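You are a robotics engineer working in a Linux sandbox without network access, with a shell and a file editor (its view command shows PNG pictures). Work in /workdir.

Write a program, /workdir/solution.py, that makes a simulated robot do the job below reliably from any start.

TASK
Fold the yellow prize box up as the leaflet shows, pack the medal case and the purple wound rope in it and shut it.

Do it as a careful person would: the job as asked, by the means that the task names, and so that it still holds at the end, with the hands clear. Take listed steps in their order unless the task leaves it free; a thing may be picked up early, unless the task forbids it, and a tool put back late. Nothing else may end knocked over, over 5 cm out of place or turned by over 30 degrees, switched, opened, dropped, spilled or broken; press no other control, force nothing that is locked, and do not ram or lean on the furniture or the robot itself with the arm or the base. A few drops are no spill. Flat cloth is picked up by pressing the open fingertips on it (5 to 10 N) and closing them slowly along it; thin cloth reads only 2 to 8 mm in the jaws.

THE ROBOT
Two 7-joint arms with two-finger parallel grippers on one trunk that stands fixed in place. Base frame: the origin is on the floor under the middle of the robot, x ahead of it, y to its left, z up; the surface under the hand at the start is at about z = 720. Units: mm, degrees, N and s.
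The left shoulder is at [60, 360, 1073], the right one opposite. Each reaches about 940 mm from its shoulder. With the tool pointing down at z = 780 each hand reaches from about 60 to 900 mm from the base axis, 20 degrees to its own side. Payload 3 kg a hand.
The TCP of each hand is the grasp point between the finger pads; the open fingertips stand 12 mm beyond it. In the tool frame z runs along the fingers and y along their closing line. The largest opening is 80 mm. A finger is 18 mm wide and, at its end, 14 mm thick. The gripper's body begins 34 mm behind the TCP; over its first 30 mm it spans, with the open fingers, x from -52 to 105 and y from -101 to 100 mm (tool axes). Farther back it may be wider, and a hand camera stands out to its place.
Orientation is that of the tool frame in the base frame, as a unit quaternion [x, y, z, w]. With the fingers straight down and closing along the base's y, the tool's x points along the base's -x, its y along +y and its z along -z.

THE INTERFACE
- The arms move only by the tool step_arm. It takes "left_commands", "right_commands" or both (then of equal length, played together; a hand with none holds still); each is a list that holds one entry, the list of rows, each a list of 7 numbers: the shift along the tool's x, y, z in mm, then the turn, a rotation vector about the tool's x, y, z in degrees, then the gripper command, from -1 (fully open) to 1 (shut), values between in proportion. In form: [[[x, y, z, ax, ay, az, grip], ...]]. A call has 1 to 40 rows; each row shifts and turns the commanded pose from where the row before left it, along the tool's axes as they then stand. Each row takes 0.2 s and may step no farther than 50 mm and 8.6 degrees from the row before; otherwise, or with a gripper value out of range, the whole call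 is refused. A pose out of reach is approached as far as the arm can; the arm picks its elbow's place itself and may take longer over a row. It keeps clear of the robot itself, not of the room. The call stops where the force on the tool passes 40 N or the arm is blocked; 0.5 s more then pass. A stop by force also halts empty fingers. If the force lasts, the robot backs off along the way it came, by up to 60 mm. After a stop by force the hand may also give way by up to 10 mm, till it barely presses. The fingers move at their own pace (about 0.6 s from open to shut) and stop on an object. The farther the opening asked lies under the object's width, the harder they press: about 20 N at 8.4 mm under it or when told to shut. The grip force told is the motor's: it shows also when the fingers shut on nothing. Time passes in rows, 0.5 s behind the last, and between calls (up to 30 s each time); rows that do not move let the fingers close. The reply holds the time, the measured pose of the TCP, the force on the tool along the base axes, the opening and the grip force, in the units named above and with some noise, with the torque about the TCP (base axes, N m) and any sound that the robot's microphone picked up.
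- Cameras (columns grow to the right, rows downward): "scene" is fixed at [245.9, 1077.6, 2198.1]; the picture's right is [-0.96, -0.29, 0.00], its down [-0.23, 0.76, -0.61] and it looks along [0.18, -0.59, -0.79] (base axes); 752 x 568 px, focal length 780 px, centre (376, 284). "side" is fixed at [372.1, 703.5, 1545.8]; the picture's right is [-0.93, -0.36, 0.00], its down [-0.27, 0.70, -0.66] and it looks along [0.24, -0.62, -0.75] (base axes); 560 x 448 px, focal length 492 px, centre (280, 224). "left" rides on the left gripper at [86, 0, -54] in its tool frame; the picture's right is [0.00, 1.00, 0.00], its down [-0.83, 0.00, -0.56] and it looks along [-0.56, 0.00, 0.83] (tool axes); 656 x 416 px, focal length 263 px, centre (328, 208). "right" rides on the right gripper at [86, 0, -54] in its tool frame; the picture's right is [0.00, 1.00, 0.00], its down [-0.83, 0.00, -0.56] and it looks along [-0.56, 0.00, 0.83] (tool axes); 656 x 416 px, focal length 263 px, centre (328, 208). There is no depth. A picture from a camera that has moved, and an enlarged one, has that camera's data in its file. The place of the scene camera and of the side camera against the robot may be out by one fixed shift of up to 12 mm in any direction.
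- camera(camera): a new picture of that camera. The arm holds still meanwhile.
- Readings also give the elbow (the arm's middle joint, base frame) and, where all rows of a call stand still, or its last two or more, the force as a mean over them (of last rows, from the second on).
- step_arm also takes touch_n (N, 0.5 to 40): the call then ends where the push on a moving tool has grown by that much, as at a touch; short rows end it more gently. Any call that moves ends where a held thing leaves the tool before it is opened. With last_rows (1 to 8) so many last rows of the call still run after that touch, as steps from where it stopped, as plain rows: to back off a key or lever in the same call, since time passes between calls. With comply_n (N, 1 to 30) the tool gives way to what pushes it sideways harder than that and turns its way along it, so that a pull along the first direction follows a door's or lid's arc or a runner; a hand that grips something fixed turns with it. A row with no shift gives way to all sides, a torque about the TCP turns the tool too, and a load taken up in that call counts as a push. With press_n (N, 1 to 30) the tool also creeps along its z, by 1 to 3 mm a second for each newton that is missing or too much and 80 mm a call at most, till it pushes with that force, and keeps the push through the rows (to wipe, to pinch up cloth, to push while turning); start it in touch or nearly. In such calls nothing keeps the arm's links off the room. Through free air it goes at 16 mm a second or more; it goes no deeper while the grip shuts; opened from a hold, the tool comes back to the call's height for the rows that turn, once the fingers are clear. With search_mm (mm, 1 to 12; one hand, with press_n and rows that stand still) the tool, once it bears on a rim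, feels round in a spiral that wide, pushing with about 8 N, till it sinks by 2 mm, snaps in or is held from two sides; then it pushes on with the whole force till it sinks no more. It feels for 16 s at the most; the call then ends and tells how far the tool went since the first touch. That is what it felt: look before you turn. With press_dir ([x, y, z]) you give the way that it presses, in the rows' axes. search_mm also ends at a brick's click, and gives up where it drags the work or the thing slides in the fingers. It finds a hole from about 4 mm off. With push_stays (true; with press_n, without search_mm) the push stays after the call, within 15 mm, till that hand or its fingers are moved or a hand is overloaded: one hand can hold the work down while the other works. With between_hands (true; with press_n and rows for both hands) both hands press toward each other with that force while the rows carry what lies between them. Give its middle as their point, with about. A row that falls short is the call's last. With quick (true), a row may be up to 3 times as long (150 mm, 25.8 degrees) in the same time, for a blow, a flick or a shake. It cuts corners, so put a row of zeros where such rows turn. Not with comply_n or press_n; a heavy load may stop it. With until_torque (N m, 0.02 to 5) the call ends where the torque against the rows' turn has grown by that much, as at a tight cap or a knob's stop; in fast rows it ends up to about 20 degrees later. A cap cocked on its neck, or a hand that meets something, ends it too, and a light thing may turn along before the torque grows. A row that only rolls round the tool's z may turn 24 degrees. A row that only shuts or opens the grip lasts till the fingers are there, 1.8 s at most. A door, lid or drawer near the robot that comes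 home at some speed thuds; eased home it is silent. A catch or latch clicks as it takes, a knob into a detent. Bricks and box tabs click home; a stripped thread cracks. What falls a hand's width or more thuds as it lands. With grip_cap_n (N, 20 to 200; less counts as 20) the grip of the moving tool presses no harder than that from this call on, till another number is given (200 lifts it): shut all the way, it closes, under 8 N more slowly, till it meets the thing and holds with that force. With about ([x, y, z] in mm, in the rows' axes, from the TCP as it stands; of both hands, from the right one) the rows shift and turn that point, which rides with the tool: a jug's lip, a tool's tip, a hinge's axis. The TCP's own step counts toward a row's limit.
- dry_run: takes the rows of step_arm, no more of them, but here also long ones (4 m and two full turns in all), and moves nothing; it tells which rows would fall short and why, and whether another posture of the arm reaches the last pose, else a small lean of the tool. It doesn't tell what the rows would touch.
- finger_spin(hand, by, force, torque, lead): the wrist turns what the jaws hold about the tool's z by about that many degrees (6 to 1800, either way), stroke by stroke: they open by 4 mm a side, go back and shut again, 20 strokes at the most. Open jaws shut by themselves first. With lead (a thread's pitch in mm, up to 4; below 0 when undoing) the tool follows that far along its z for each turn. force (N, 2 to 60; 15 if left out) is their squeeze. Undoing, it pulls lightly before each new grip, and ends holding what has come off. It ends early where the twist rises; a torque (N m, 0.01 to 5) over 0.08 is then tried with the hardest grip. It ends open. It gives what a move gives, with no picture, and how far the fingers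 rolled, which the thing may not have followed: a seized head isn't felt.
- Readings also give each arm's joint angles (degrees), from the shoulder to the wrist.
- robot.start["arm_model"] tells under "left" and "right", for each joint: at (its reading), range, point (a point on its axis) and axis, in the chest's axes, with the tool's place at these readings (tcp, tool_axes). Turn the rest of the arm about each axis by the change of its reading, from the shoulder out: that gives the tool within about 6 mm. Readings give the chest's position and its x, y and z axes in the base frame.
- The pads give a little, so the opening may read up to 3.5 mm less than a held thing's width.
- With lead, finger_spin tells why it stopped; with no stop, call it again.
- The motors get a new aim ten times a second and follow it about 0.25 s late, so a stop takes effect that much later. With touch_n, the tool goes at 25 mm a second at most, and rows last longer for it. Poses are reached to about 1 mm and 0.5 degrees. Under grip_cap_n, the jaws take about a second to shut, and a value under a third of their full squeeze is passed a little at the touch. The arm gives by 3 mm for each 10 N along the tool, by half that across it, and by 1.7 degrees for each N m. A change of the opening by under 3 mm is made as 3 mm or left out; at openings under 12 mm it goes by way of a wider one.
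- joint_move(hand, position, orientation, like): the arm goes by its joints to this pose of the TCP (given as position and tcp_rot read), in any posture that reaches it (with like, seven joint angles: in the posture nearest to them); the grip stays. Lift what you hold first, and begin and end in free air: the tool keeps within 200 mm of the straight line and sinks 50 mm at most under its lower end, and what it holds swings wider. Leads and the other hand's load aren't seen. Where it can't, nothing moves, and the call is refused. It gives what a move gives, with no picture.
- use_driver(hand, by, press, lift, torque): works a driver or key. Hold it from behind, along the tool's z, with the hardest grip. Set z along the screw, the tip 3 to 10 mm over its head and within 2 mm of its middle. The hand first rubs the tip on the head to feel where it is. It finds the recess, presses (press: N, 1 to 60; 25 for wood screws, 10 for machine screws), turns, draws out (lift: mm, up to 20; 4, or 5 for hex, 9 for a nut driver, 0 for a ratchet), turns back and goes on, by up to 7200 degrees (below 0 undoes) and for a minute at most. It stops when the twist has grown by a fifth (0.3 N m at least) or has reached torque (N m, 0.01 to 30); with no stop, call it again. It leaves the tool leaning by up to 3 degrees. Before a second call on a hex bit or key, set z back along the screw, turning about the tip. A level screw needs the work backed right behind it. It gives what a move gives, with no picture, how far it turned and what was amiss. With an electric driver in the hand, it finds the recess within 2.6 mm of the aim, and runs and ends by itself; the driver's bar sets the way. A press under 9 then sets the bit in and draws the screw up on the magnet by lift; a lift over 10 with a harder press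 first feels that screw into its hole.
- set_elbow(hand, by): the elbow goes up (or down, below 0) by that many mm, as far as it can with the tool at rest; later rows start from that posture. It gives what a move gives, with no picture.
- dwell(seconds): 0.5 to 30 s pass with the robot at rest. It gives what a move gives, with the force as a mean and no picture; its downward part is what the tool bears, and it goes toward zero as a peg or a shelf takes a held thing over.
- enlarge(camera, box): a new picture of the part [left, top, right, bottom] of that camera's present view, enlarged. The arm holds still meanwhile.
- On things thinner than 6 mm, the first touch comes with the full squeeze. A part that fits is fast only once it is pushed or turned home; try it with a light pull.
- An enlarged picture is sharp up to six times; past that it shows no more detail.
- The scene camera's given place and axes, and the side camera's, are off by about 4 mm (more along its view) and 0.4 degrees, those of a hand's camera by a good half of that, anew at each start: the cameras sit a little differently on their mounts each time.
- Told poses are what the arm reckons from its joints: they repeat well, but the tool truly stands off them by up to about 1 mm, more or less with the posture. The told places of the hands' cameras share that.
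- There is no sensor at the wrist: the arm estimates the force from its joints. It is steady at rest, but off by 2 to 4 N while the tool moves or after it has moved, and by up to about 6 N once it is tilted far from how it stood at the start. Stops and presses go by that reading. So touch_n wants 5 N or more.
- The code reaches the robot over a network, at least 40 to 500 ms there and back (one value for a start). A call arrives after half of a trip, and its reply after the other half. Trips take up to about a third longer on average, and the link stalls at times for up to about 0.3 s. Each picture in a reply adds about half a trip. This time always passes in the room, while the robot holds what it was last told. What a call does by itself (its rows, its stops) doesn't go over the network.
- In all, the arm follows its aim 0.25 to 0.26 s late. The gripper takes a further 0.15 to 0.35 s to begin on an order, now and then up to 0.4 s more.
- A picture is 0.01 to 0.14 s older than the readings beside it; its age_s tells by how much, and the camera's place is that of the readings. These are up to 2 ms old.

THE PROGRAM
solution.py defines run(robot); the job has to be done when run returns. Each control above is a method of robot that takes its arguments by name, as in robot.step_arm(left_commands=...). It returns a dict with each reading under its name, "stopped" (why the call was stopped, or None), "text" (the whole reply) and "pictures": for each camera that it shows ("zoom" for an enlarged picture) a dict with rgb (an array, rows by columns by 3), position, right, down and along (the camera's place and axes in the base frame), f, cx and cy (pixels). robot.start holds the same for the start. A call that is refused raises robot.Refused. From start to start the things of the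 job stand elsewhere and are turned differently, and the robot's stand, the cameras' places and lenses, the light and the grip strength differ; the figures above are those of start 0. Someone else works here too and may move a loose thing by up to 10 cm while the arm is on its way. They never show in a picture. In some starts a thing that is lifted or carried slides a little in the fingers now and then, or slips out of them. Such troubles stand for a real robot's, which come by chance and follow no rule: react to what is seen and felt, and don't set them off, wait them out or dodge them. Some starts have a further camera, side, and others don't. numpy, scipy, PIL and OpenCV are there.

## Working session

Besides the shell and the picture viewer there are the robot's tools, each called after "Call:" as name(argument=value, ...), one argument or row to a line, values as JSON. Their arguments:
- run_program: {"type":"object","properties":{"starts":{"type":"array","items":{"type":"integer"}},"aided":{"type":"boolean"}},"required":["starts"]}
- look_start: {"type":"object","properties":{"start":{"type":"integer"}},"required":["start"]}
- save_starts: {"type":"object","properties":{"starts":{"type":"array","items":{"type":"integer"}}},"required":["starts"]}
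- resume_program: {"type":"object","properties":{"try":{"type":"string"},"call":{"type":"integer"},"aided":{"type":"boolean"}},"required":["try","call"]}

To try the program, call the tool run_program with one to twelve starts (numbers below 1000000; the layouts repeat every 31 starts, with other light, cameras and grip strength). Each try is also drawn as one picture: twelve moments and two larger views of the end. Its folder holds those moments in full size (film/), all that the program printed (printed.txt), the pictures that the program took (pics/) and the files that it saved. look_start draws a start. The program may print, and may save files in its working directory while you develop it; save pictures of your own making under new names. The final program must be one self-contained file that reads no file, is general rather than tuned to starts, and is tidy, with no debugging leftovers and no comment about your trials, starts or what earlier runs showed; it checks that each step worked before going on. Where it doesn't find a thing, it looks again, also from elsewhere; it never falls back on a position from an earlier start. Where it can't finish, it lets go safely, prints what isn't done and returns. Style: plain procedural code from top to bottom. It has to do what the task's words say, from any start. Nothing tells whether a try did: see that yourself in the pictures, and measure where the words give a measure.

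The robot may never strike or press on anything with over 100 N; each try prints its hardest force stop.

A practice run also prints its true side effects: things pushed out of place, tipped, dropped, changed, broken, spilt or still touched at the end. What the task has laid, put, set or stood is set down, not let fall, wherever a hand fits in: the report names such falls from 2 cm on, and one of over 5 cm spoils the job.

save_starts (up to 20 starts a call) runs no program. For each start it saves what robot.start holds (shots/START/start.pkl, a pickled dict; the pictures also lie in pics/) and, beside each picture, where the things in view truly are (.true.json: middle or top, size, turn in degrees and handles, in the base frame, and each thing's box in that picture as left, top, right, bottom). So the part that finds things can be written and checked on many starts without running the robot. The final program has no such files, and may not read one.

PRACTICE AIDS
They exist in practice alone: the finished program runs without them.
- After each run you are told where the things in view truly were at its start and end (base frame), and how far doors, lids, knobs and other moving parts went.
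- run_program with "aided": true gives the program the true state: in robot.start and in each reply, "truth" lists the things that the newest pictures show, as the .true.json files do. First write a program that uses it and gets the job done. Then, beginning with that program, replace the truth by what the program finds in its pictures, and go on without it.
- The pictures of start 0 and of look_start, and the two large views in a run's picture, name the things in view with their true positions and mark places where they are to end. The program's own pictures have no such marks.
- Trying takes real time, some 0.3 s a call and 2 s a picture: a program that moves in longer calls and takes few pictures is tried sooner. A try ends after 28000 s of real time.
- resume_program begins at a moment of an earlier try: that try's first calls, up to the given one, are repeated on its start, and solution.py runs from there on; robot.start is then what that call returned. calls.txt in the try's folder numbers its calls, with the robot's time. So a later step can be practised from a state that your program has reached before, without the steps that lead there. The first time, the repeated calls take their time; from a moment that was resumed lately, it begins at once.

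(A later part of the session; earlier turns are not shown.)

```bash
cd /workdir && ls && cat b && wc -l src/*.py && cat src/g_main.py
```

```text
__pycache__
an
b
dev
dump.py
emu.py
fs.py
gaps.py
geo.py
handshape.py
ld.py
lg
m
mk.sh
mo.py
mock.py
mont.py
p1.py
p2.py
p3.py
p4.py
pics
plan.py
rect.py
rr.py
runs
s1.py
scan.py
sheet.py
shots
sm
solution.py
src
start0
sub.py
tfit.py
top.py
v1.py
v2.py
v3.py
v4.py
v5.py
v6.py
v7.py
vt.py
zz.py
cat src/[a-g]_*.py "$@" > solution.py; python3 -m py_compile solution.py
  253 src/a_base.py
   84 src/aid.py
   56 src/b_model.py
  342 src/c_vision.py
   32 src/cmp.py
  414 src/d_fold.py
  256 src/e_pack.py
  165 src/f_shut.py
   67 src/g_main.py
   14 src/t1.py
    5 src/tell.py
   36 src/truth.py
 1724 total
# ---------------------------------------------------------------- the job

def connect(robot):
    link.update(robot=robot, reply=robot.start, clicks=0)
    box.update({name: 0.0 for name in CREASES}, x=490.0, y=20.0, yaw=-90.0)
    for hand in SIDES:
        aim[hand] = (*measured(hand), 80)


def fold_box():
    table_edge = first_look()
    work_place = (max(480, table_edge + 120), 60)
    make_room(work_place)
    slide_blank(work_place, 0)
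    raise_front_wall()
    carry_blank(max(440, table_edge + 70), MIDDLE_Y, -90, within=18)
    for side in (1, -1):
        fold_back_ear(side)
    for side in (1, -1):
        fold_front_ear(side)
    for side in (1, -1):
        crease_side_flap(side)
    raise_back_wall(table_edge)
    build_side_wall(1)
    hold_right_wall(max(540, table_edge + 110))
    build_side_wall(-1)


def pack_box():
    for item in (MEDAL, ROPE):
        pack(item)
        centre_box()


def shut_box():
    turn_hands_level()
    fold_wing(1)
    fold_wing(-1)
    crease_tuck_flap()
    shut_lid()


def let_go():
    """Set down or release whatever the hands hold, and lift them clear."""
    for item, hand in HAND_FOR.items():
        try:
            take_aim(hand)
            if holds_item(hand):
                put_away(item)
            if measured_tips(hand)[2] < 200:
                set_jaws(hand, min(80, jaw_gap(hand) + 20))
                move(hand, (aim[hand][0] - 80 * aim[hand][1][:, 2],), speed=60)
                rise([hand], 270)
        except (Miss, link["robot"].Refused) as trouble:
            print(f"The {hand} hand could not be lifted clear: {trouble}.")


def run(robot):
    connect(robot)
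    steps = {"folding the box": fold_box, "packing it": pack_box, "shutting it": shut_box}
    try:
        for name, step in list(steps.items()):
            step()
            del steps[name]
    except (Miss, robot.Refused) as trouble:
        print(f"Not done: {', '.join(steps)} ({trouble}).")
        let_go()
```

View /workdir/pics/leaf.png

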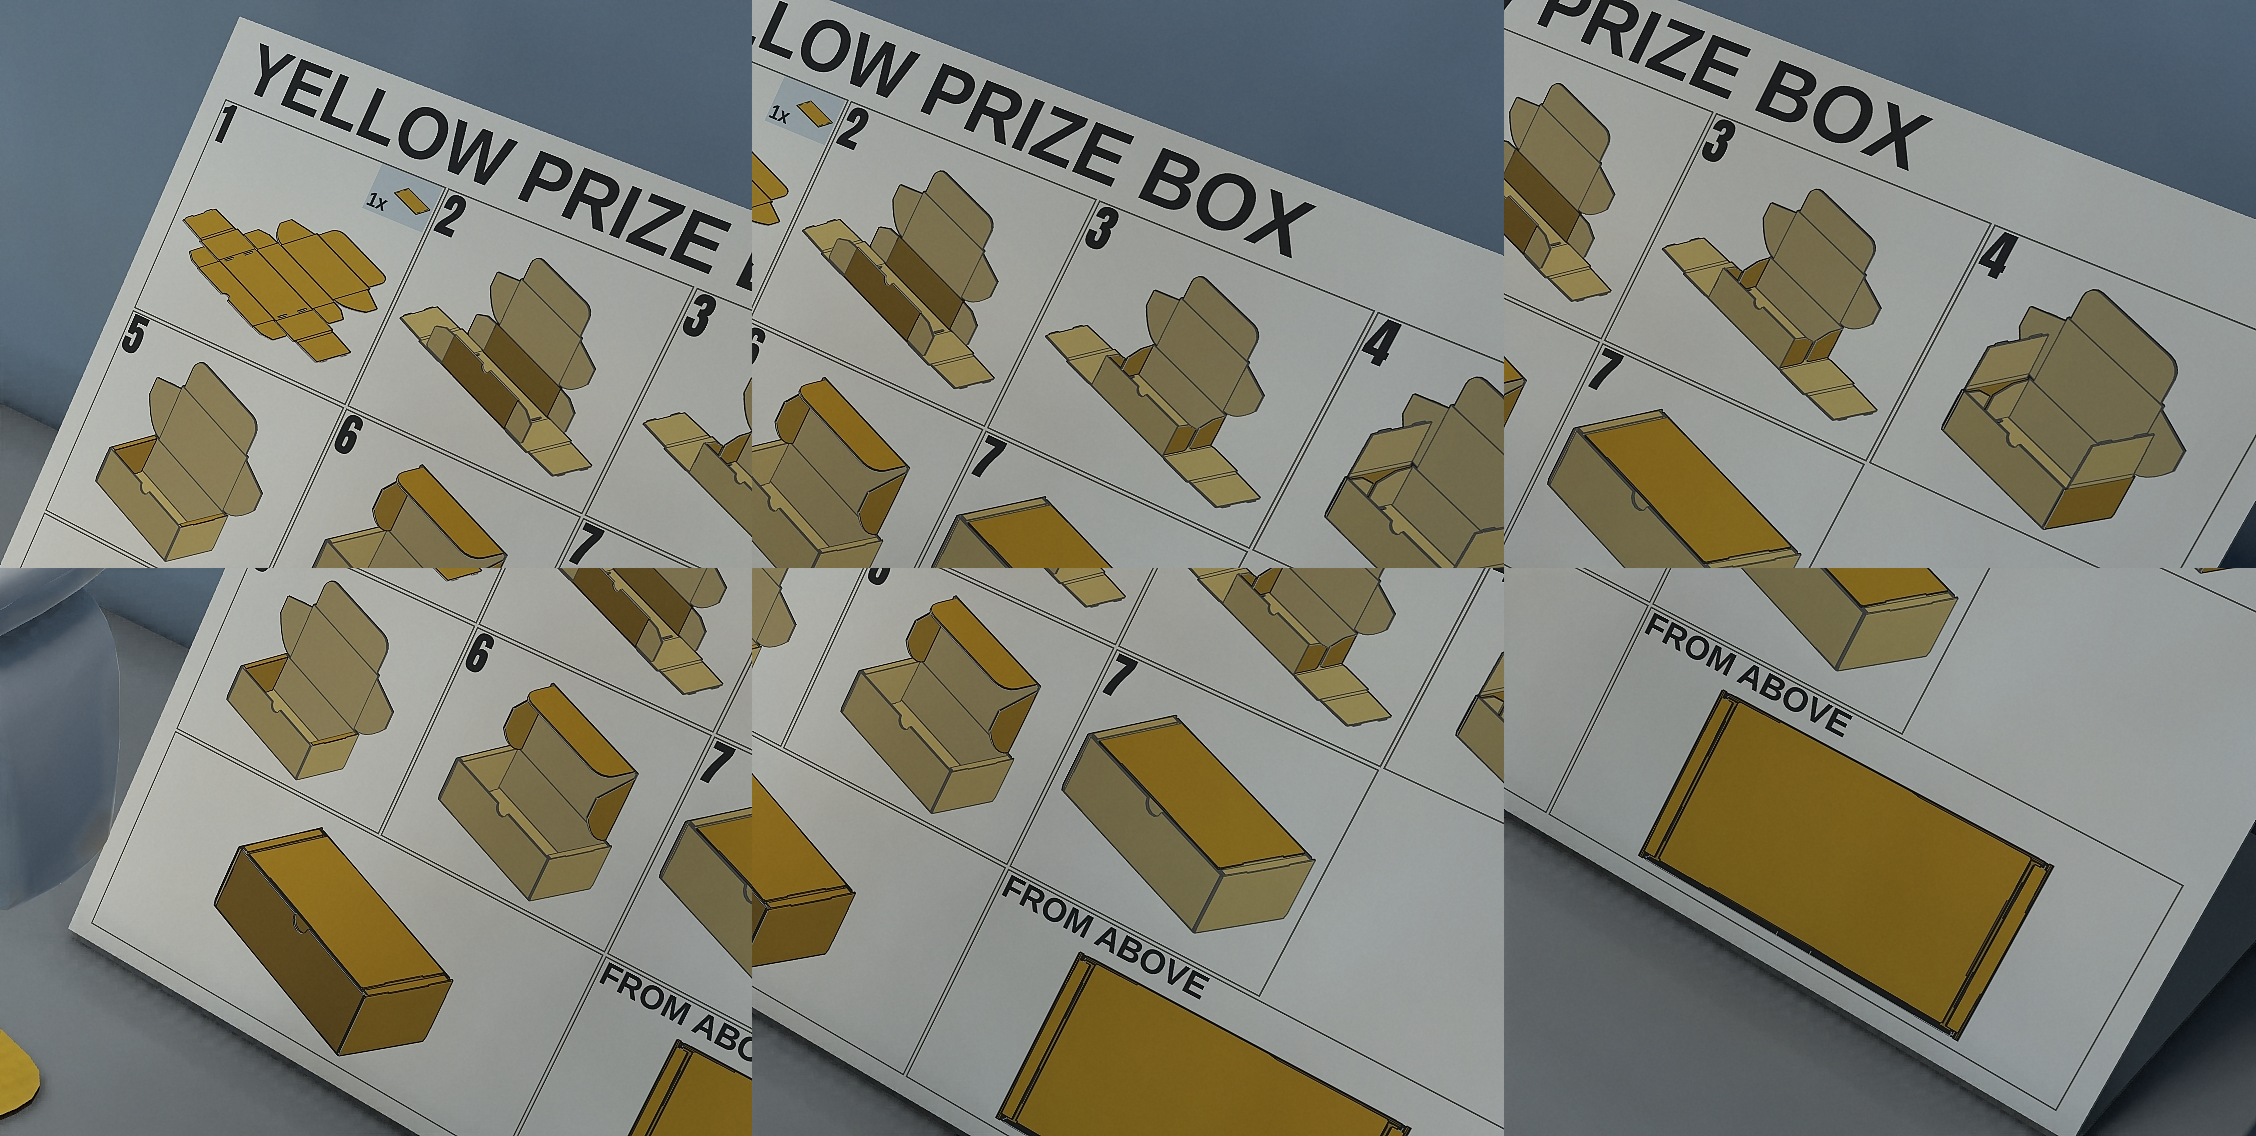

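```bash
cd /workdir && cat src/a_base.py src/b_model.py
```

```text
"""Fold up the yellow prize box, pack the medal case and the rope in it, and shut it.

Box frame: the origin is under the middle of the box's floor, X runs to its right wall, Y to its
back wall and the lid, Z up. A side is +1 for right and -1 for left. Units are mm, degrees and N.
"""
import re

import cv2
import numpy as np
from scipy.optimize import least_squares
from scipy.spatial.transform import Rotation

TABLE = 720.0
MIDDLE_Y = 45.0  # where the box is worked on, between the hands
SIDES = {"left": -1, "right": 1}
DOWN = np.diag([-1.0, 1.0, -1.0])
ELBOW_OUT = [-22, -15, 57, 140, 10, 57, -55]  # postures, as joint angles
ELBOW_UP = [27, -15, 8, 140, 0, 57, -55]
HAND_LEVEL = [-5, 35, 15, 122, 95, 80, 25]

link = {}  # the robot, its latest reply and the clicks heard
aim = {}   # for each hand, the commanded position, axes and opening
box = {}   # the box's x, y and yaw, and the angle of each crease


class Miss(Exception):
    """A step did not go as planned."""


def until(done, tries, trouble):
    """Count off the tries at a step while it is not done; it is a Miss if they run out."""
    for _ in range(tries):
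        if done():
            return
        yield
    if not done():
        raise Miss(trouble)


# ---------------------------------------------------------------- geometry

def sin(angle):
    return np.sin(np.radians(angle))


def cos(angle):
    return np.cos(np.radians(angle))


def unit(angle):
    return np.array([cos(angle), sin(angle)])


def wrap(angle, middle=0.0, period=360.0):
    return (angle - middle + period / 2) % period - period / 2 + middle


def turn(axis, angle):
    x, y, z = axis
    cross = np.array([[0, -z, y], [z, 0, -x], [-y, x, 0]], float)
    return np.eye(3) + sin(angle) * cross + (1 - cos(angle)) * cross @ cross


def rz(angle):
    return turn((0, 0, 1), angle)


def hand_axes(yaw=0, lean_x=0, lean_y=0, side=1):
    """Tool axes in the box frame. Unturned, the jaws close along X and the camera is in front."""
    return turn((0, 1, 0), side * lean_x) @ turn((1, 0, 0), -lean_y) @ rz(90 + side * yaw) @ DOWN


def in_room(point, state=None):
    state = state or box
    return np.asarray(point, float) @ rz(state["yaw"]).T + [state["x"], state["y"], TABLE]


def in_box(point):
    return (np.asarray(point, float) - [box["x"], box["y"], TABLE]) @ rz(box["yaw"])


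def tips(x, y, z, axes, opening=None):
    """The waypoint that puts the point between the fingertips at x, y, z in the box frame."""
    axes = rz(box["yaw"]) @ axes
    return in_room([x, y, z + 0.6]) - 12 * axes[:, 2], axes, opening


def over_table(place, height, yaw, opening=None):
    """The waypoint with the fingers straight down and their tips that high over a place."""
    return np.array([place[0], place[1], TABLE + 12.6 + height]), rz(yaw) @ DOWN, opening


def slowly(waypoint, speed):
    return (*waypoint[:3], speed)


# ---------------------------------------------------------------- moving the hands

def hands_for(side):
    """The hand at that side, and the other one."""
    return ("right", "left") if side > 0 else ("left", "right")


def call(tool, **arguments):
    reply = getattr(link["robot"], tool)(**arguments)
    link["reply"] = reply
    link["clicks"] += reply["text"].count("click")
    return reply


def photo(camera):
    return link["robot"].camera(camera=camera)["pictures"][camera]


def measured(hand):
    reply = link["reply"]
    axes = Rotation.from_quat(reply[hand + "_tcp_rot"]).as_matrix()
    return np.array(reply[hand + "_position"], float), axes


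def measured_tips(hand):
    position, axes = measured(hand)
    return in_box(position + 12 * axes[:, 2]) - [0, 0, 0.6]


def jaw_gap(hand):
    return link["reply"][hand + "_gripper_width"]


def take_aim(*hands):
    """Count further moves from where these hands are."""
    for hand in hands:
        aim[hand] = (*measured(hand), aim[hand][2])


def lean_and_twist(hand, axes):
    """Tool axes as a lean from the vertical and a twist within the wrist's range."""
    pivot = np.cross([0, 0, -1.0], axes[:, 2])
    size = np.linalg.norm(pivot)
    lean = pivot / max(size, 1e-9) * np.degrees(np.arctan2(size, -axes[2, 2]))
    rest = Rotation.from_rotvec(-lean, degrees=True).as_matrix() @ axes @ DOWN
    twist = np.degrees(np.arctan2(rest[1, 0], rest[0, 0]))
    return np.array([lean[0], lean[1], wrap(twist, -20 * SIDES[hand])])


def plan_rows(ways, speed, spin):
    """Cut each hand's waypoints into equally many poses, one for each row."""
    poses = {hand: [] for hand in ways}
    last = {hand: aim[hand] for hand in ways}
    for index in range(max(len(way) for way in ways.values())):
        legs, seconds = {}, 0.2
        for hand, way in ways.items():
            point = (*way[min(index, len(way) - 1)], None, None, None)
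            goal = tuple(last[hand][k] if point[k] is None else point[k] for k in range(3))
            start = np.r_[last[hand][0], lean_and_twist(hand, last[hand][1])]
            change = np.r_[goal[0], lean_and_twist(hand, goal[1])] - start
            seconds = max(seconds, np.linalg.norm(change[:3]) / (point[3] or speed),
                          np.linalg.norm(change[3:]) / spin)
            legs[hand], last[hand] = (start, change), goal
        count = int(np.ceil(seconds / 0.2 - 1e-6))
        for hand, (start, change) in legs.items():
            for row in range(1, count + 1):
                pose = start + change * row / count
                lean = Rotation.from_rotvec([pose[3], pose[4], 0], degrees=True).as_matrix()
                poses[hand].append((pose[:3], lean @ rz(pose[5]) @ DOWN, last[hand][2]))
    return poses


def move_both(ways, speed=120, spin=35, wait=0, **options):
    """Take hands through waypoints (position, axes, opening, speed); what is None stays as it is.

    Returns whether a touch ended the move. Card may come off jaws that are not shut; any other
    stop, or falling short, is a Miss.
    """
    ways = {hand: way if isinstance(way, list) else [way] for hand, way in ways.items()}
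    poses = {hand: way + way[-1:] * wait for hand, way in plan_rows(ways, speed, spin).items()}
    for first in range(0, max(len(way) for way in poses.values()), 40):
        commands = {}
        for hand, way in poses.items():
            rows = []
            for position, axes, opening in way[first:first + 40]:
                shift = aim[hand][1].T @ (position - aim[hand][0])
                roll = Rotation.from_matrix(aim[hand][1].T @ axes).as_rotvec(degrees=True)
                rows.append([*shift.tolist(), *roll.tolist(), float(np.clip(1 - opening / 40, -1, 1))])
                aim[hand] = (position, axes, opening)
            commands[hand + "_commands"] = [rows]
        stopped = call("step_arm", **commands, **options)["stopped"]
        if stopped or "press_n" in options:
            take_aim(*ways)
        if stopped and "left the tool" in stopped:
            row = first + int(re.search(r"row (\d+)", stopped)[1])
            rest = {hand: way[min(row, len(way) - 1):] for hand, way in poses.items()}
            if any(way[0][2] == 0 for way in rest.values()):
                raise Miss(stopped)
            return move_both(rest, speed, spin, **options)
        if stopped and "touch_n" in options:
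            return True
        if stopped:
            raise Miss(stopped)
    for hand in ways:
        if np.linalg.norm(measured(hand)[0] - aim[hand][0]) > 14:
            take_aim(hand)
            raise Miss(f"the {hand} hand fell short")
    return False


def move(hand, way, **options):
    return move_both({hand: way}, **options)


def hover(ways):
    """Move through free air, and take out what the aim has drifted."""
    move_both(ways, speed=170, spin=40, wait=1)
    take_aim(*ways)


def shifted(hand, x=0, y=0, z=0):
    """The waypoint that far from the hand's aim, along the box's axes."""
    return (aim[hand][0] + rz(box["yaw"]) @ [x, y, z],)


def along(hand, direction):
    """A direction of the box frame in the tool's axes."""
    return (aim[hand][1].T @ rz(box["yaw"]) @ direction).tolist()


def stay(hand, rows, **options):
    return move(hand, (None,), wait=rows, **options)


def set_jaws(hand, opening, wait=3, **options):
    move(hand, (None, None, opening), wait=wait, **options)


def change_posture(hand, waypoint, posture):
    """Go to a waypoint by the joints, in the posture nearest to the given one."""
    try:
        call("joint_move", hand=hand, position=waypoint[0].tolist(),
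             orientation=Rotation.from_matrix(waypoint[1]).as_quat().tolist(), like=posture)
    except link["robot"].Refused:
        move(hand, waypoint)
    take_aim(hand)


def rise(hands, height):
    """Lift hands straight up till their TCP is at least that high over the table."""
    take_aim(*hands)
    ways = {hand: (np.r_[aim[hand][0][:2], TABLE + height],) for hand in hands
            if aim[hand][0][2] < TABLE + height - 5}
    if ways:
        hover(ways)


# ---------------------------------------------------------------- the blank

CARD = 2.8
BLANK_MIDDLE = (0, 50, 0)


def blank_panels():
    """Each panel's parent, a point of its crease, the way out from there, and its flat outline."""
    def both_halves(half):
        return half + [(-x, y) for x, y in reversed(half)]

    panels = {
        "floor": (None, None, None, both_halves([(103.2, -55.5), (103.2, 55.5)])),
        "front wall": ("floor", (0, -55.5), (0, -1), both_halves([(100, -55.5), (100, -122.3)])),
        "back wall": ("floor", (0, 55.5), (0, 1), both_halves([(100, 55.5), (100, 122.5)])),
        "lid": ("back wall", (0, 122.5), (0, 1), both_halves([(92, 122.5), (92, 230.2)])),
        "tuck flap": ("lid", (0, 230.2), (0, 1),
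                      both_halves([(86.8, 230.2), (86.8, 271), (81.2, 285), (66.5, 290.2)])),
    }
    ear = [(100, 59), (145, 59), (150.8, 64), (150.8, 104.6), (125.4, 118.5), (100, 120)]
    outer = [(103.2, -55.5), (113, -57), (170.3, -57), (170.3, 57), (113, 57), (103.2, 55.5)]
    top = [(170.3, -53), (177.1, -53), (177.1, 53), (170.3, 53)]
    inner = [(177.1, -53), (241.6, -49.8), (241.6, 49.8), (177.1, 53)]
    wing = [(92, 125), (100, 125.5), (110, 129.6), (125.4, 139.8), (139.3, 155.5), (149.3, 170.5),
            (149.3, 202.8), (92, 222.8)]
    for name, side in SIDES.items():
        for part, parent, outline in (
                ("front ear", "front wall", [(x, -y) for x, y in ear]), ("back ear", "back wall", ear),
                ("outer wall", "floor", outer), ("wall top", name + " outer wall", top),
                ("inner wall", name + " wall top", inner), ("lid wing", "lid", wing)):
            outline = [(side * x, y) for x, y in outline]
            panels[f"{name} {part}"] = (parent, (outline[0][0], 0), (side, 0), outline)
    return panels


PANELS = blank_panels()
CREASES = [name for name in PANELS if name != "floor"]


def folded(state):
    """For each panel, the turn and the shift that take its flat points to the folded ones."""
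    places = {"floor": (np.eye(3), np.zeros(3))}
    for name in CREASES:
        parent, crease, out, _ = PANELS[name]
        axes, shift = places[parent]
        pivot = np.array([*crease, CARD / 2])
        fold = turn((out[1], -out[0], 0), state[name])
        places[name] = (axes @ fold, axes @ (pivot - fold @ pivot) + shift)
    return places


def on_panel(name, x, y, state=None):
    axes, shift = folded(state or box)[name]
    return axes @ [x, y, CARD / 2] + shift
```

```bash
cd /workdir && cat src/c_vision.py
```

```text
# ---------------------------------------------------------------- pictures

POSE = {"x": 20, "y": 20, "yaw": 10}  # how far a fit may take the box from where it begins
mounts = {hand: np.zeros(6) for hand in SIDES}  # the shift and turn of each camera off its told place


def project(view, points):
    """The pixels at which points of the room show."""
    seen = (points - view["position"]) @ view["axes"].T - mounts[view["hand"]][:3]
    seen = seen + np.cross(np.radians(mounts[view["hand"]][3:]), seen)
    return seen[:, :2] / np.maximum(seen[:, 2:], 5) * view["f"] + view["centre"]


def on_level(view, pixels, height):
    """The places, that high over the table, which show at these pixels."""
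    rays = np.c_[(pixels - view["centre"]) / view["f"], np.ones(len(pixels))]
    rays = (rays - np.cross(np.radians(mounts[view["hand"]][3:]), rays)) @ view["axes"]
    eye = view["position"] + mounts[view["hand"]][:3] @ view["axes"]
    return eye[:2] + rays[:, :2] * (TABLE + height - eye[2]) / np.minimum(rays[:, 2:], -0.05)


def table_grid(xs, ys):
    return np.array([(x, y, TABLE) for x in xs for y in ys])


def sample(image, pixels):
    pixels = pixels.astype(np.float32)
    return cv2.remap(image, pixels[..., 0], pixels[..., 1], cv2.INTER_LINEAR)


def fill(image, pixels, value):
    cv2.fillConvexPoly(image, cv2.convexHull(np.round(pixels * 16).astype(np.int32)), value, shift=4)


def unhidden(view):
    """The part of a picture that no hand hides."""
    clear = np.zeros(view["rgb"].shape[:2], np.float32)
    clear[2:-2, 2:-2] = 1
    for hand in SIDES:
        position, axes = measured(hand)
        gap = jaw_gap(hand) / 2
        finger = ((-2, 14), (-2, -7), (17, 14), (30, -22), (30, -40), (6, -40))
        parts = [[(x, sign * (gap + y), z) for x in (-11, 11) for y, z in finger] for sign in (-1, 1)]
        if hand != view["hand"]:
            parts += [[(x, y, z) for x in (-35, 35) for y in (-105, 105) for z in (-30, -150)],
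                      [(x, y, z) for x in (-60, 115) for y in (-30, 30) for z in (-40, -100)],
                      [(x, y, z) for x in (-55, 55) for y in (-55, 55) for z in (-110, -270)]]
        for part in parts:
            points = position + np.array(part) @ axes.T
            if ((points - view["position"]) @ view["axes"][2]).min() > 10:
                fill(clear, project(view, points), 0)
    return clear


def look(hand):
    """A picture from that hand's camera, balanced so that the table is grey, and sorted by colour."""
    picture = photo(hand)
    rgb = picture["rgb"].astype(np.float32)
    view = {"hand": hand, "rgb": rgb, "position": np.array(picture["position"], float), "f": picture["f"],
            "axes": np.array([picture[name] for name in ("right", "down", "along")], float),
            "centre": np.array([picture["cx"], picture["cy"]]) - 0.5}
    view["clear"] = unhidden(view)
    table = project(view, table_grid(np.arange(440, 710, 8), np.arange(-400, 470, 8)))[None]
    grey = sample(rgb, table)[sample(view["clear"], table) == 1]
    grey = grey[np.ptp(grey, axis=1) < 0.35 * grey.max(1)]
    if len(grey) > 50:
        rgb *= np.median(grey[:, 1:2] / grey, axis=0)
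    red, green, blue = rgb.transpose(2, 0, 1)
    view["chroma"] = np.maximum(np.minimum(red, green) - blue, 0)
    view["yellow"] = np.clip((view["chroma"] / (rgb.max(2) + 8) - 0.3) / 0.14, 0, 1)
    view["bluish"] = (blue - green) / (rgb.max(2) + 15)
    neutral = cv2.dilate((view["bluish"] > 0.2).astype(np.uint8), np.ones((3, 3), np.uint8))
    view["votes"] = ((2 * view["yellow"] - 1) * view["clear"] * (1 - neutral))[::2, ::2].ravel()
    view["weight"] = np.maximum(view["votes"], 0)
    view["shade"] = view["weight"] * np.log(red + green + 10)[::2, ::2].ravel()
    return view


# ---------------------------------------------------------------- finding the box

def faces(view, state):
    """From far to near, each panel's name and its outline, on the face turned to the camera."""
    eye = (view["position"] - in_room((0, 0, 0), state)) @ rz(state["yaw"])
    found = []
    for name, (axes, shift) in folded(state).items():
        top = (eye - shift) @ axes[:, 2] > CARD / 2
        flat = np.c_[PANELS[name][3], np.full(len(PANELS[name][3]), CARD * top)]
        corners = flat @ axes.T + shift
        found.append((-np.linalg.norm(corners.mean(0) - eye), name, flat, corners))
    found.sort(key=lambda face: face[0])
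    pixels = project(view, in_room(np.vstack([face[3] for face in found]), state))
    outlines = np.split(pixels, np.cumsum([len(face[3]) for face in found])[:-1])
    return [(name, flat, outline) for (_, name, flat, _), outline in zip(found, outlines)]


def drawn(view, state, step=1):
    """The box as the camera would see it: each pixel holds the number of its panel, or 0."""
    image = np.zeros(view["clear"][::step, ::step].shape, np.uint8)
    for number, (_, _, outline) in enumerate(faces(view, state), 1):
        fill(image, outline / step, number)
    return image


def likeness(views, state):
    """How well a state covers the yellow in the pictures, with an even shade on each panel."""
    total = 0
    for view in views:
        panel = drawn(view, state, 2).ravel()
        inside = np.flatnonzero(panel)
        weight, shade = (np.bincount(panel[inside], view[name][inside]) for name in ("weight", "shade"))
        spread = (view["shade"][inside] ** 2 / (view["weight"][inside] + 1e-6)).sum()
        spread -= (shade ** 2 / (weight + 1e-6)).sum()
        total += view["votes"][inside].sum() - 2 * spread
    return total


def climb(views, state, steps):
    """Change the named parts of a state by these steps, then by finer ones, while it gets more alike."""
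    best = likeness(views, state)
    for scale in (1, 0.5, 0.25):
        better = True
        while better:
            better = False
            for name, step in steps.items():
                for sign in (-1, 1):
                    trial = {**state, name: state[name] + sign * step * scale}
                    score = likeness(views, trial)
                    if score > best + 1:
                        state, best, better = trial, score, True
    return state


def sweep_creases(views, state, creases):
    for name in creases:
        least = -30 if "ear" in name or "lid" in name or name == "tuck flap" else 0
        most = 95 if name in ("lid", "back wall", "front wall") or "ear" in name else 125
        trials = [state] + [{**state, name: float(angle)} for angle in range(least, most + 1, 5)]
        if name == "lid" and "tuck flap" in creases:
            trials += [{**trial, "tuck flap": 105.0} for trial in trials]
        state = max(trials, key=lambda trial: likeness(views, trial) - 0.05 * abs(trial[name] - state[name]))
    return state


def search_table(views, state):
    """Try the box at every yaw over the largest patch of yellow."""
    def middle(view, mask):
        return on_level(view, np.argwhere(mask * view["clear"])[::5, ::-1], 0).mean(0)

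    patches = []
    for view in views:
        count, patch, sizes, _ = cv2.connectedComponentsWithStats((view["yellow"] > 0.5).astype(np.uint8))
        if count > 1:
            patches.append((sizes[1:, 4].max(), view, patch == 1 + sizes[1:, 4].argmax()))
    if not patches:
        return state
    _, view, patch = max(patches, key=lambda entry: entry[0])
    target = middle(view, patch)
    trials = []
    for yaw in range(-180, 180, 10):
        trial = {**state, "x": target[0], "y": target[1], "yaw": float(yaw)}
        for _ in range(2):
            mask = drawn(view, trial) > 0
            if (mask * view["clear"]).any():
                trial["x"], trial["y"] = np.array([trial["x"], trial["y"]]) + target - middle(view, mask)
        trials.append(trial)
    trials.sort(key=lambda trial: -likeness(views, trial))
    trials = [climb(views, trial, {"x": 10, "y": 10, "yaw": 5}) for trial in trials[:3]]
    return max(trials, key=lambda trial: likeness(views, trial))


def match_edges(view, state, reach):
    """Look for the yellow's rim across the box's outline.

    Returns, for each panel, points of its outline with the pixels found and their normals, and
    how many points were looked for.
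    """
    panel = drawn(view, state).astype(np.float32)
    clear = cv2.erode(view["clear"], np.ones((2 * reach + 3,) * 2, np.uint8))
    offsets = np.arange(-reach - 1, reach + 1.1, 0.5)
    matches, wanted = {}, 0
    for number, (name, flat, outline) in enumerate(faces(view, state), 1):
        way, flat_way = np.roll(outline, -1, 0) - outline, np.roll(flat, -1, 0) - flat
        lengths = np.linalg.norm(way, axis=1)
        places = [(k, part) for k, length in enumerate(lengths) for part in np.arange(3, length - 2, 3) / length]
        if not places:
            continue
        edge, part = np.array([k for k, _ in places]), np.array([[part] for _, part in places])
        pixels, points = outline[edge] + part * way[edge], flat[edge] + part * flat_way[edge]
        normals = way[edge, ::-1] * [1, -1] / lengths[edge, None]
        normals *= np.sign(((pixels - outline.mean(0)) * normals).sum(1, keepdims=True))
        across = pixels[:, None] + normals[:, None] * offsets[:, None]
        panels = sample(panel, across)
        rim = ((panels[:, offsets >= 2] == 0).all(1) & (panels[:, offsets == -1.5] == number).all(1)
               & (sample(clear, pixels[None])[0] == 1))
        chroma = sample(view["chroma"], across)
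        drop = np.maximum(chroma[:, :-4] - chroma[:, 4:], 0)
        beyond = sample(view["yellow"], across + 2.5 * normals[:, None])[:, 2:-2]
        steepest = offsets[2:-2][(drop * (1 - beyond)).argmax(1)]
        weight = drop ** 2 * (np.abs(offsets[2:-2] - steepest[:, None]) <= 1.5)
        found = pixels + normals * ((weight @ offsets[2:-2]) / (weight.sum(1) + 1e-6))[:, None]
        good = rim & (weight.max(1) > 10 ** 2)
        wanted += rim.sum()
        if good.any():
            matches[name] = (points[good], found[good], normals[good])
    return matches, wanted


def edge_errors(views, matches, state):
    places = folded(state)
    errors = [np.zeros(0)]
    for view, found in zip(views, matches):
        if found:
            points = np.vstack([flat @ places[name][0].T + places[name][1] for name, (flat, _, _) in found.items()])
            pixels, normals = (np.vstack([match[k] for match in found.values()]) for k in (1, 2))
            errors.append(((project(view, in_room(points, state)) - pixels) * normals).sum(1))
    return np.concatenate(errors)


def fit_outline(views, state, slack, with_mounts=False):
    """Fit the state's parts, each within about its slack, to the box's outline in the pictures.

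    Returns the state and the share of the outline that lies where it says.
    """
    start = np.array([state[name] for name in slack])
    spread = np.r_[list(slack.values()), ([2.5] * 3 + [0.25] * 3) * 2 * with_mounts]
    change = np.zeros(len(spread))
    before = dict(mounts)

    def changed(change):
        for hand, shift in zip(SIDES, (change * spread)[len(slack):].reshape(-1, 6)):
            mounts[hand] = before[hand] + shift
        return {**state, **dict(zip(slack, start + (change * spread)[:len(slack)]))}

    for reach in (6, 4, 3):
        matches, wanted = zip(*(match_edges(view, changed(change), reach) for view in views))

        def errors(change):
            off = edge_errors(views, matches, changed(change))
            return np.r_[0.25 * reach * np.arctan(off / (0.3 * reach)), change]

        change = least_squares(errors, change, method="lm", xtol=1e-4, ftol=1e-4).x
    state = changed(change)
    return state, (np.abs(edge_errors(views, matches, state)) < 1.5).sum() / max(sum(wanted), 60)


def fit_box(views, state, creases):
    pose = {"x": 8, "y": 8, "yaw": 4}
    state = sweep_creases(views, climb(views, state, pose), creases)
    if creases:
        state = climb(views, sweep_creases(views, climb(views, state, pose), creases), dict.fromkeys(creases, 4))
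    slack = {name: 3.0 if name in creases else 0.7 for name in CREASES if name in creases or 10 < state[name] != 90}
    fitted, share = fit_outline(views, state, {**POSE, **slack})
    return {**state, **{name: fitted[name] for name in (*POSE, *creases)}}, share


def locate_box(hands, creases):
    """Find the box from where the hands are. Returns whether it was made out."""
    views = [look(hand) for hand in hands]
    state, share = fit_box(views, box, creases)
    if share < 0.8:
        state, share = max((state, share), fit_box(views, search_table(views, box), creases), key=lambda fit: fit[1])
    if share < 0.6:
        state, share = fit_box(views, state, [name for name in CREASES if name in creases or box[name] != 90])
        if share < 0.75:
            return False
    box.update(state)
    return True


# ---------------------------------------------------------------- looking

def viewpoint(hand, yaw=80, distance=200, height=320):
    """A waypoint from which the hand's camera looks down on the box from its own side."""
    side = SIDES[hand]
    middle = np.clip(in_room(BLANK_MIDDLE if box["back wall"] < 45 else (0, 20, 0))[:2], [420, -130], [600, 150])
    place = middle - distance * unit(side * yaw)
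    place[1] = middle[1] - side * max(abs(place[1] - middle[1]), 150)
    return over_table(place, height, side * yaw, 80)


def go_to_viewpoints(*stand):
    hover({hand: viewpoint(hand, *stand) for hand in SIDES})
    for hand in SIDES:
        change_posture(hand, viewpoint(hand, *stand), ELBOW_OUT)


def survey(*creases):
    """Lift the hands to their viewpoints; find the box anew, with the angles of these creases."""
    rise(SIDES, 150 if box["back wall"] < 25 else 270)
    for stand in ((80, 200, 320), (60, 260, 400), (100, 170, 400)):
        go_to_viewpoints(*stand)
        if locate_box(SIDES, creases):
            return
    raise Miss("the box is not to be seen")


def go_to_side_viewpoints(x=220, y=-40, z=240, lean=70):
    hover({hand: tips(side * x, y, z, hand_axes(-90, lean, 0, side), 80) for hand, side in SIDES.items()})


def survey_from_sides(*creases):
    """The same for hands that are held level; the back wall and the lid are always measured."""
    hover({hand: tips(side * 230, -6, max(measured_tips(hand)[2], 130), hand_axes(-90, 86, 0, side), 80)
           for hand, side in SIDES.items()})
    for stand in ((), (290, -70, 300, 65), (250, 0, 300, 55)):
        go_to_side_viewpoints(*stand)
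        if locate_box(SIDES, ("lid", "back wall", *creases)):
            return
    raise Miss("the box is not to be seen")


def find_table_edge(views):
    """The x at which the bright table top begins."""
    xs, ys = np.arange(240, 520, 2), np.arange(-300, 301, 10)
    steps = []
    for view in views:
        pixels = project(view, table_grid(xs, ys)).reshape(len(xs), len(ys), 2)
        bright = np.log(sample(view["rgb"][..., 2], pixels) + 20)
        usable = sample(view["clear"] * (view["yellow"] < 0.9), pixels) == 1
        steps.append(np.minimum(bright[4:] - bright[:-4], 0.5) * usable[4:] * usable[:-4])
    return float(xs[2 + np.hstack(steps).sum(1).argmax()])


def first_look():
    """Find the blank, use it to true up the cameras, and note the items. Returns the table's edge."""
    rise(SIDES, 300)
    for height in (320, 400, 360):
        go_to_viewpoints(80, 200, height)
        views = [look(hand) for hand in SIDES]
        box.update(search_table(views, box))
        for stand in ((105, 170, 250), (20, 250, 280), (60, 200, 320)):
            hover({hand: viewpoint(hand, *stand) for hand in SIDES})
            views += [look(hand) for hand in SIDES]
        state, share = fit_outline(views, climb(views, box, {"x": 4, "y": 4, "yaw": 2}), POSE, with_mounts=True)
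        if share > 0.8:
            box.update(state)
            share_out_items(views)
            return find_table_edge(views)
        mounts.update({hand: np.zeros(6) for hand in SIDES})
    raise Miss("the views of the blank do not agree")
```

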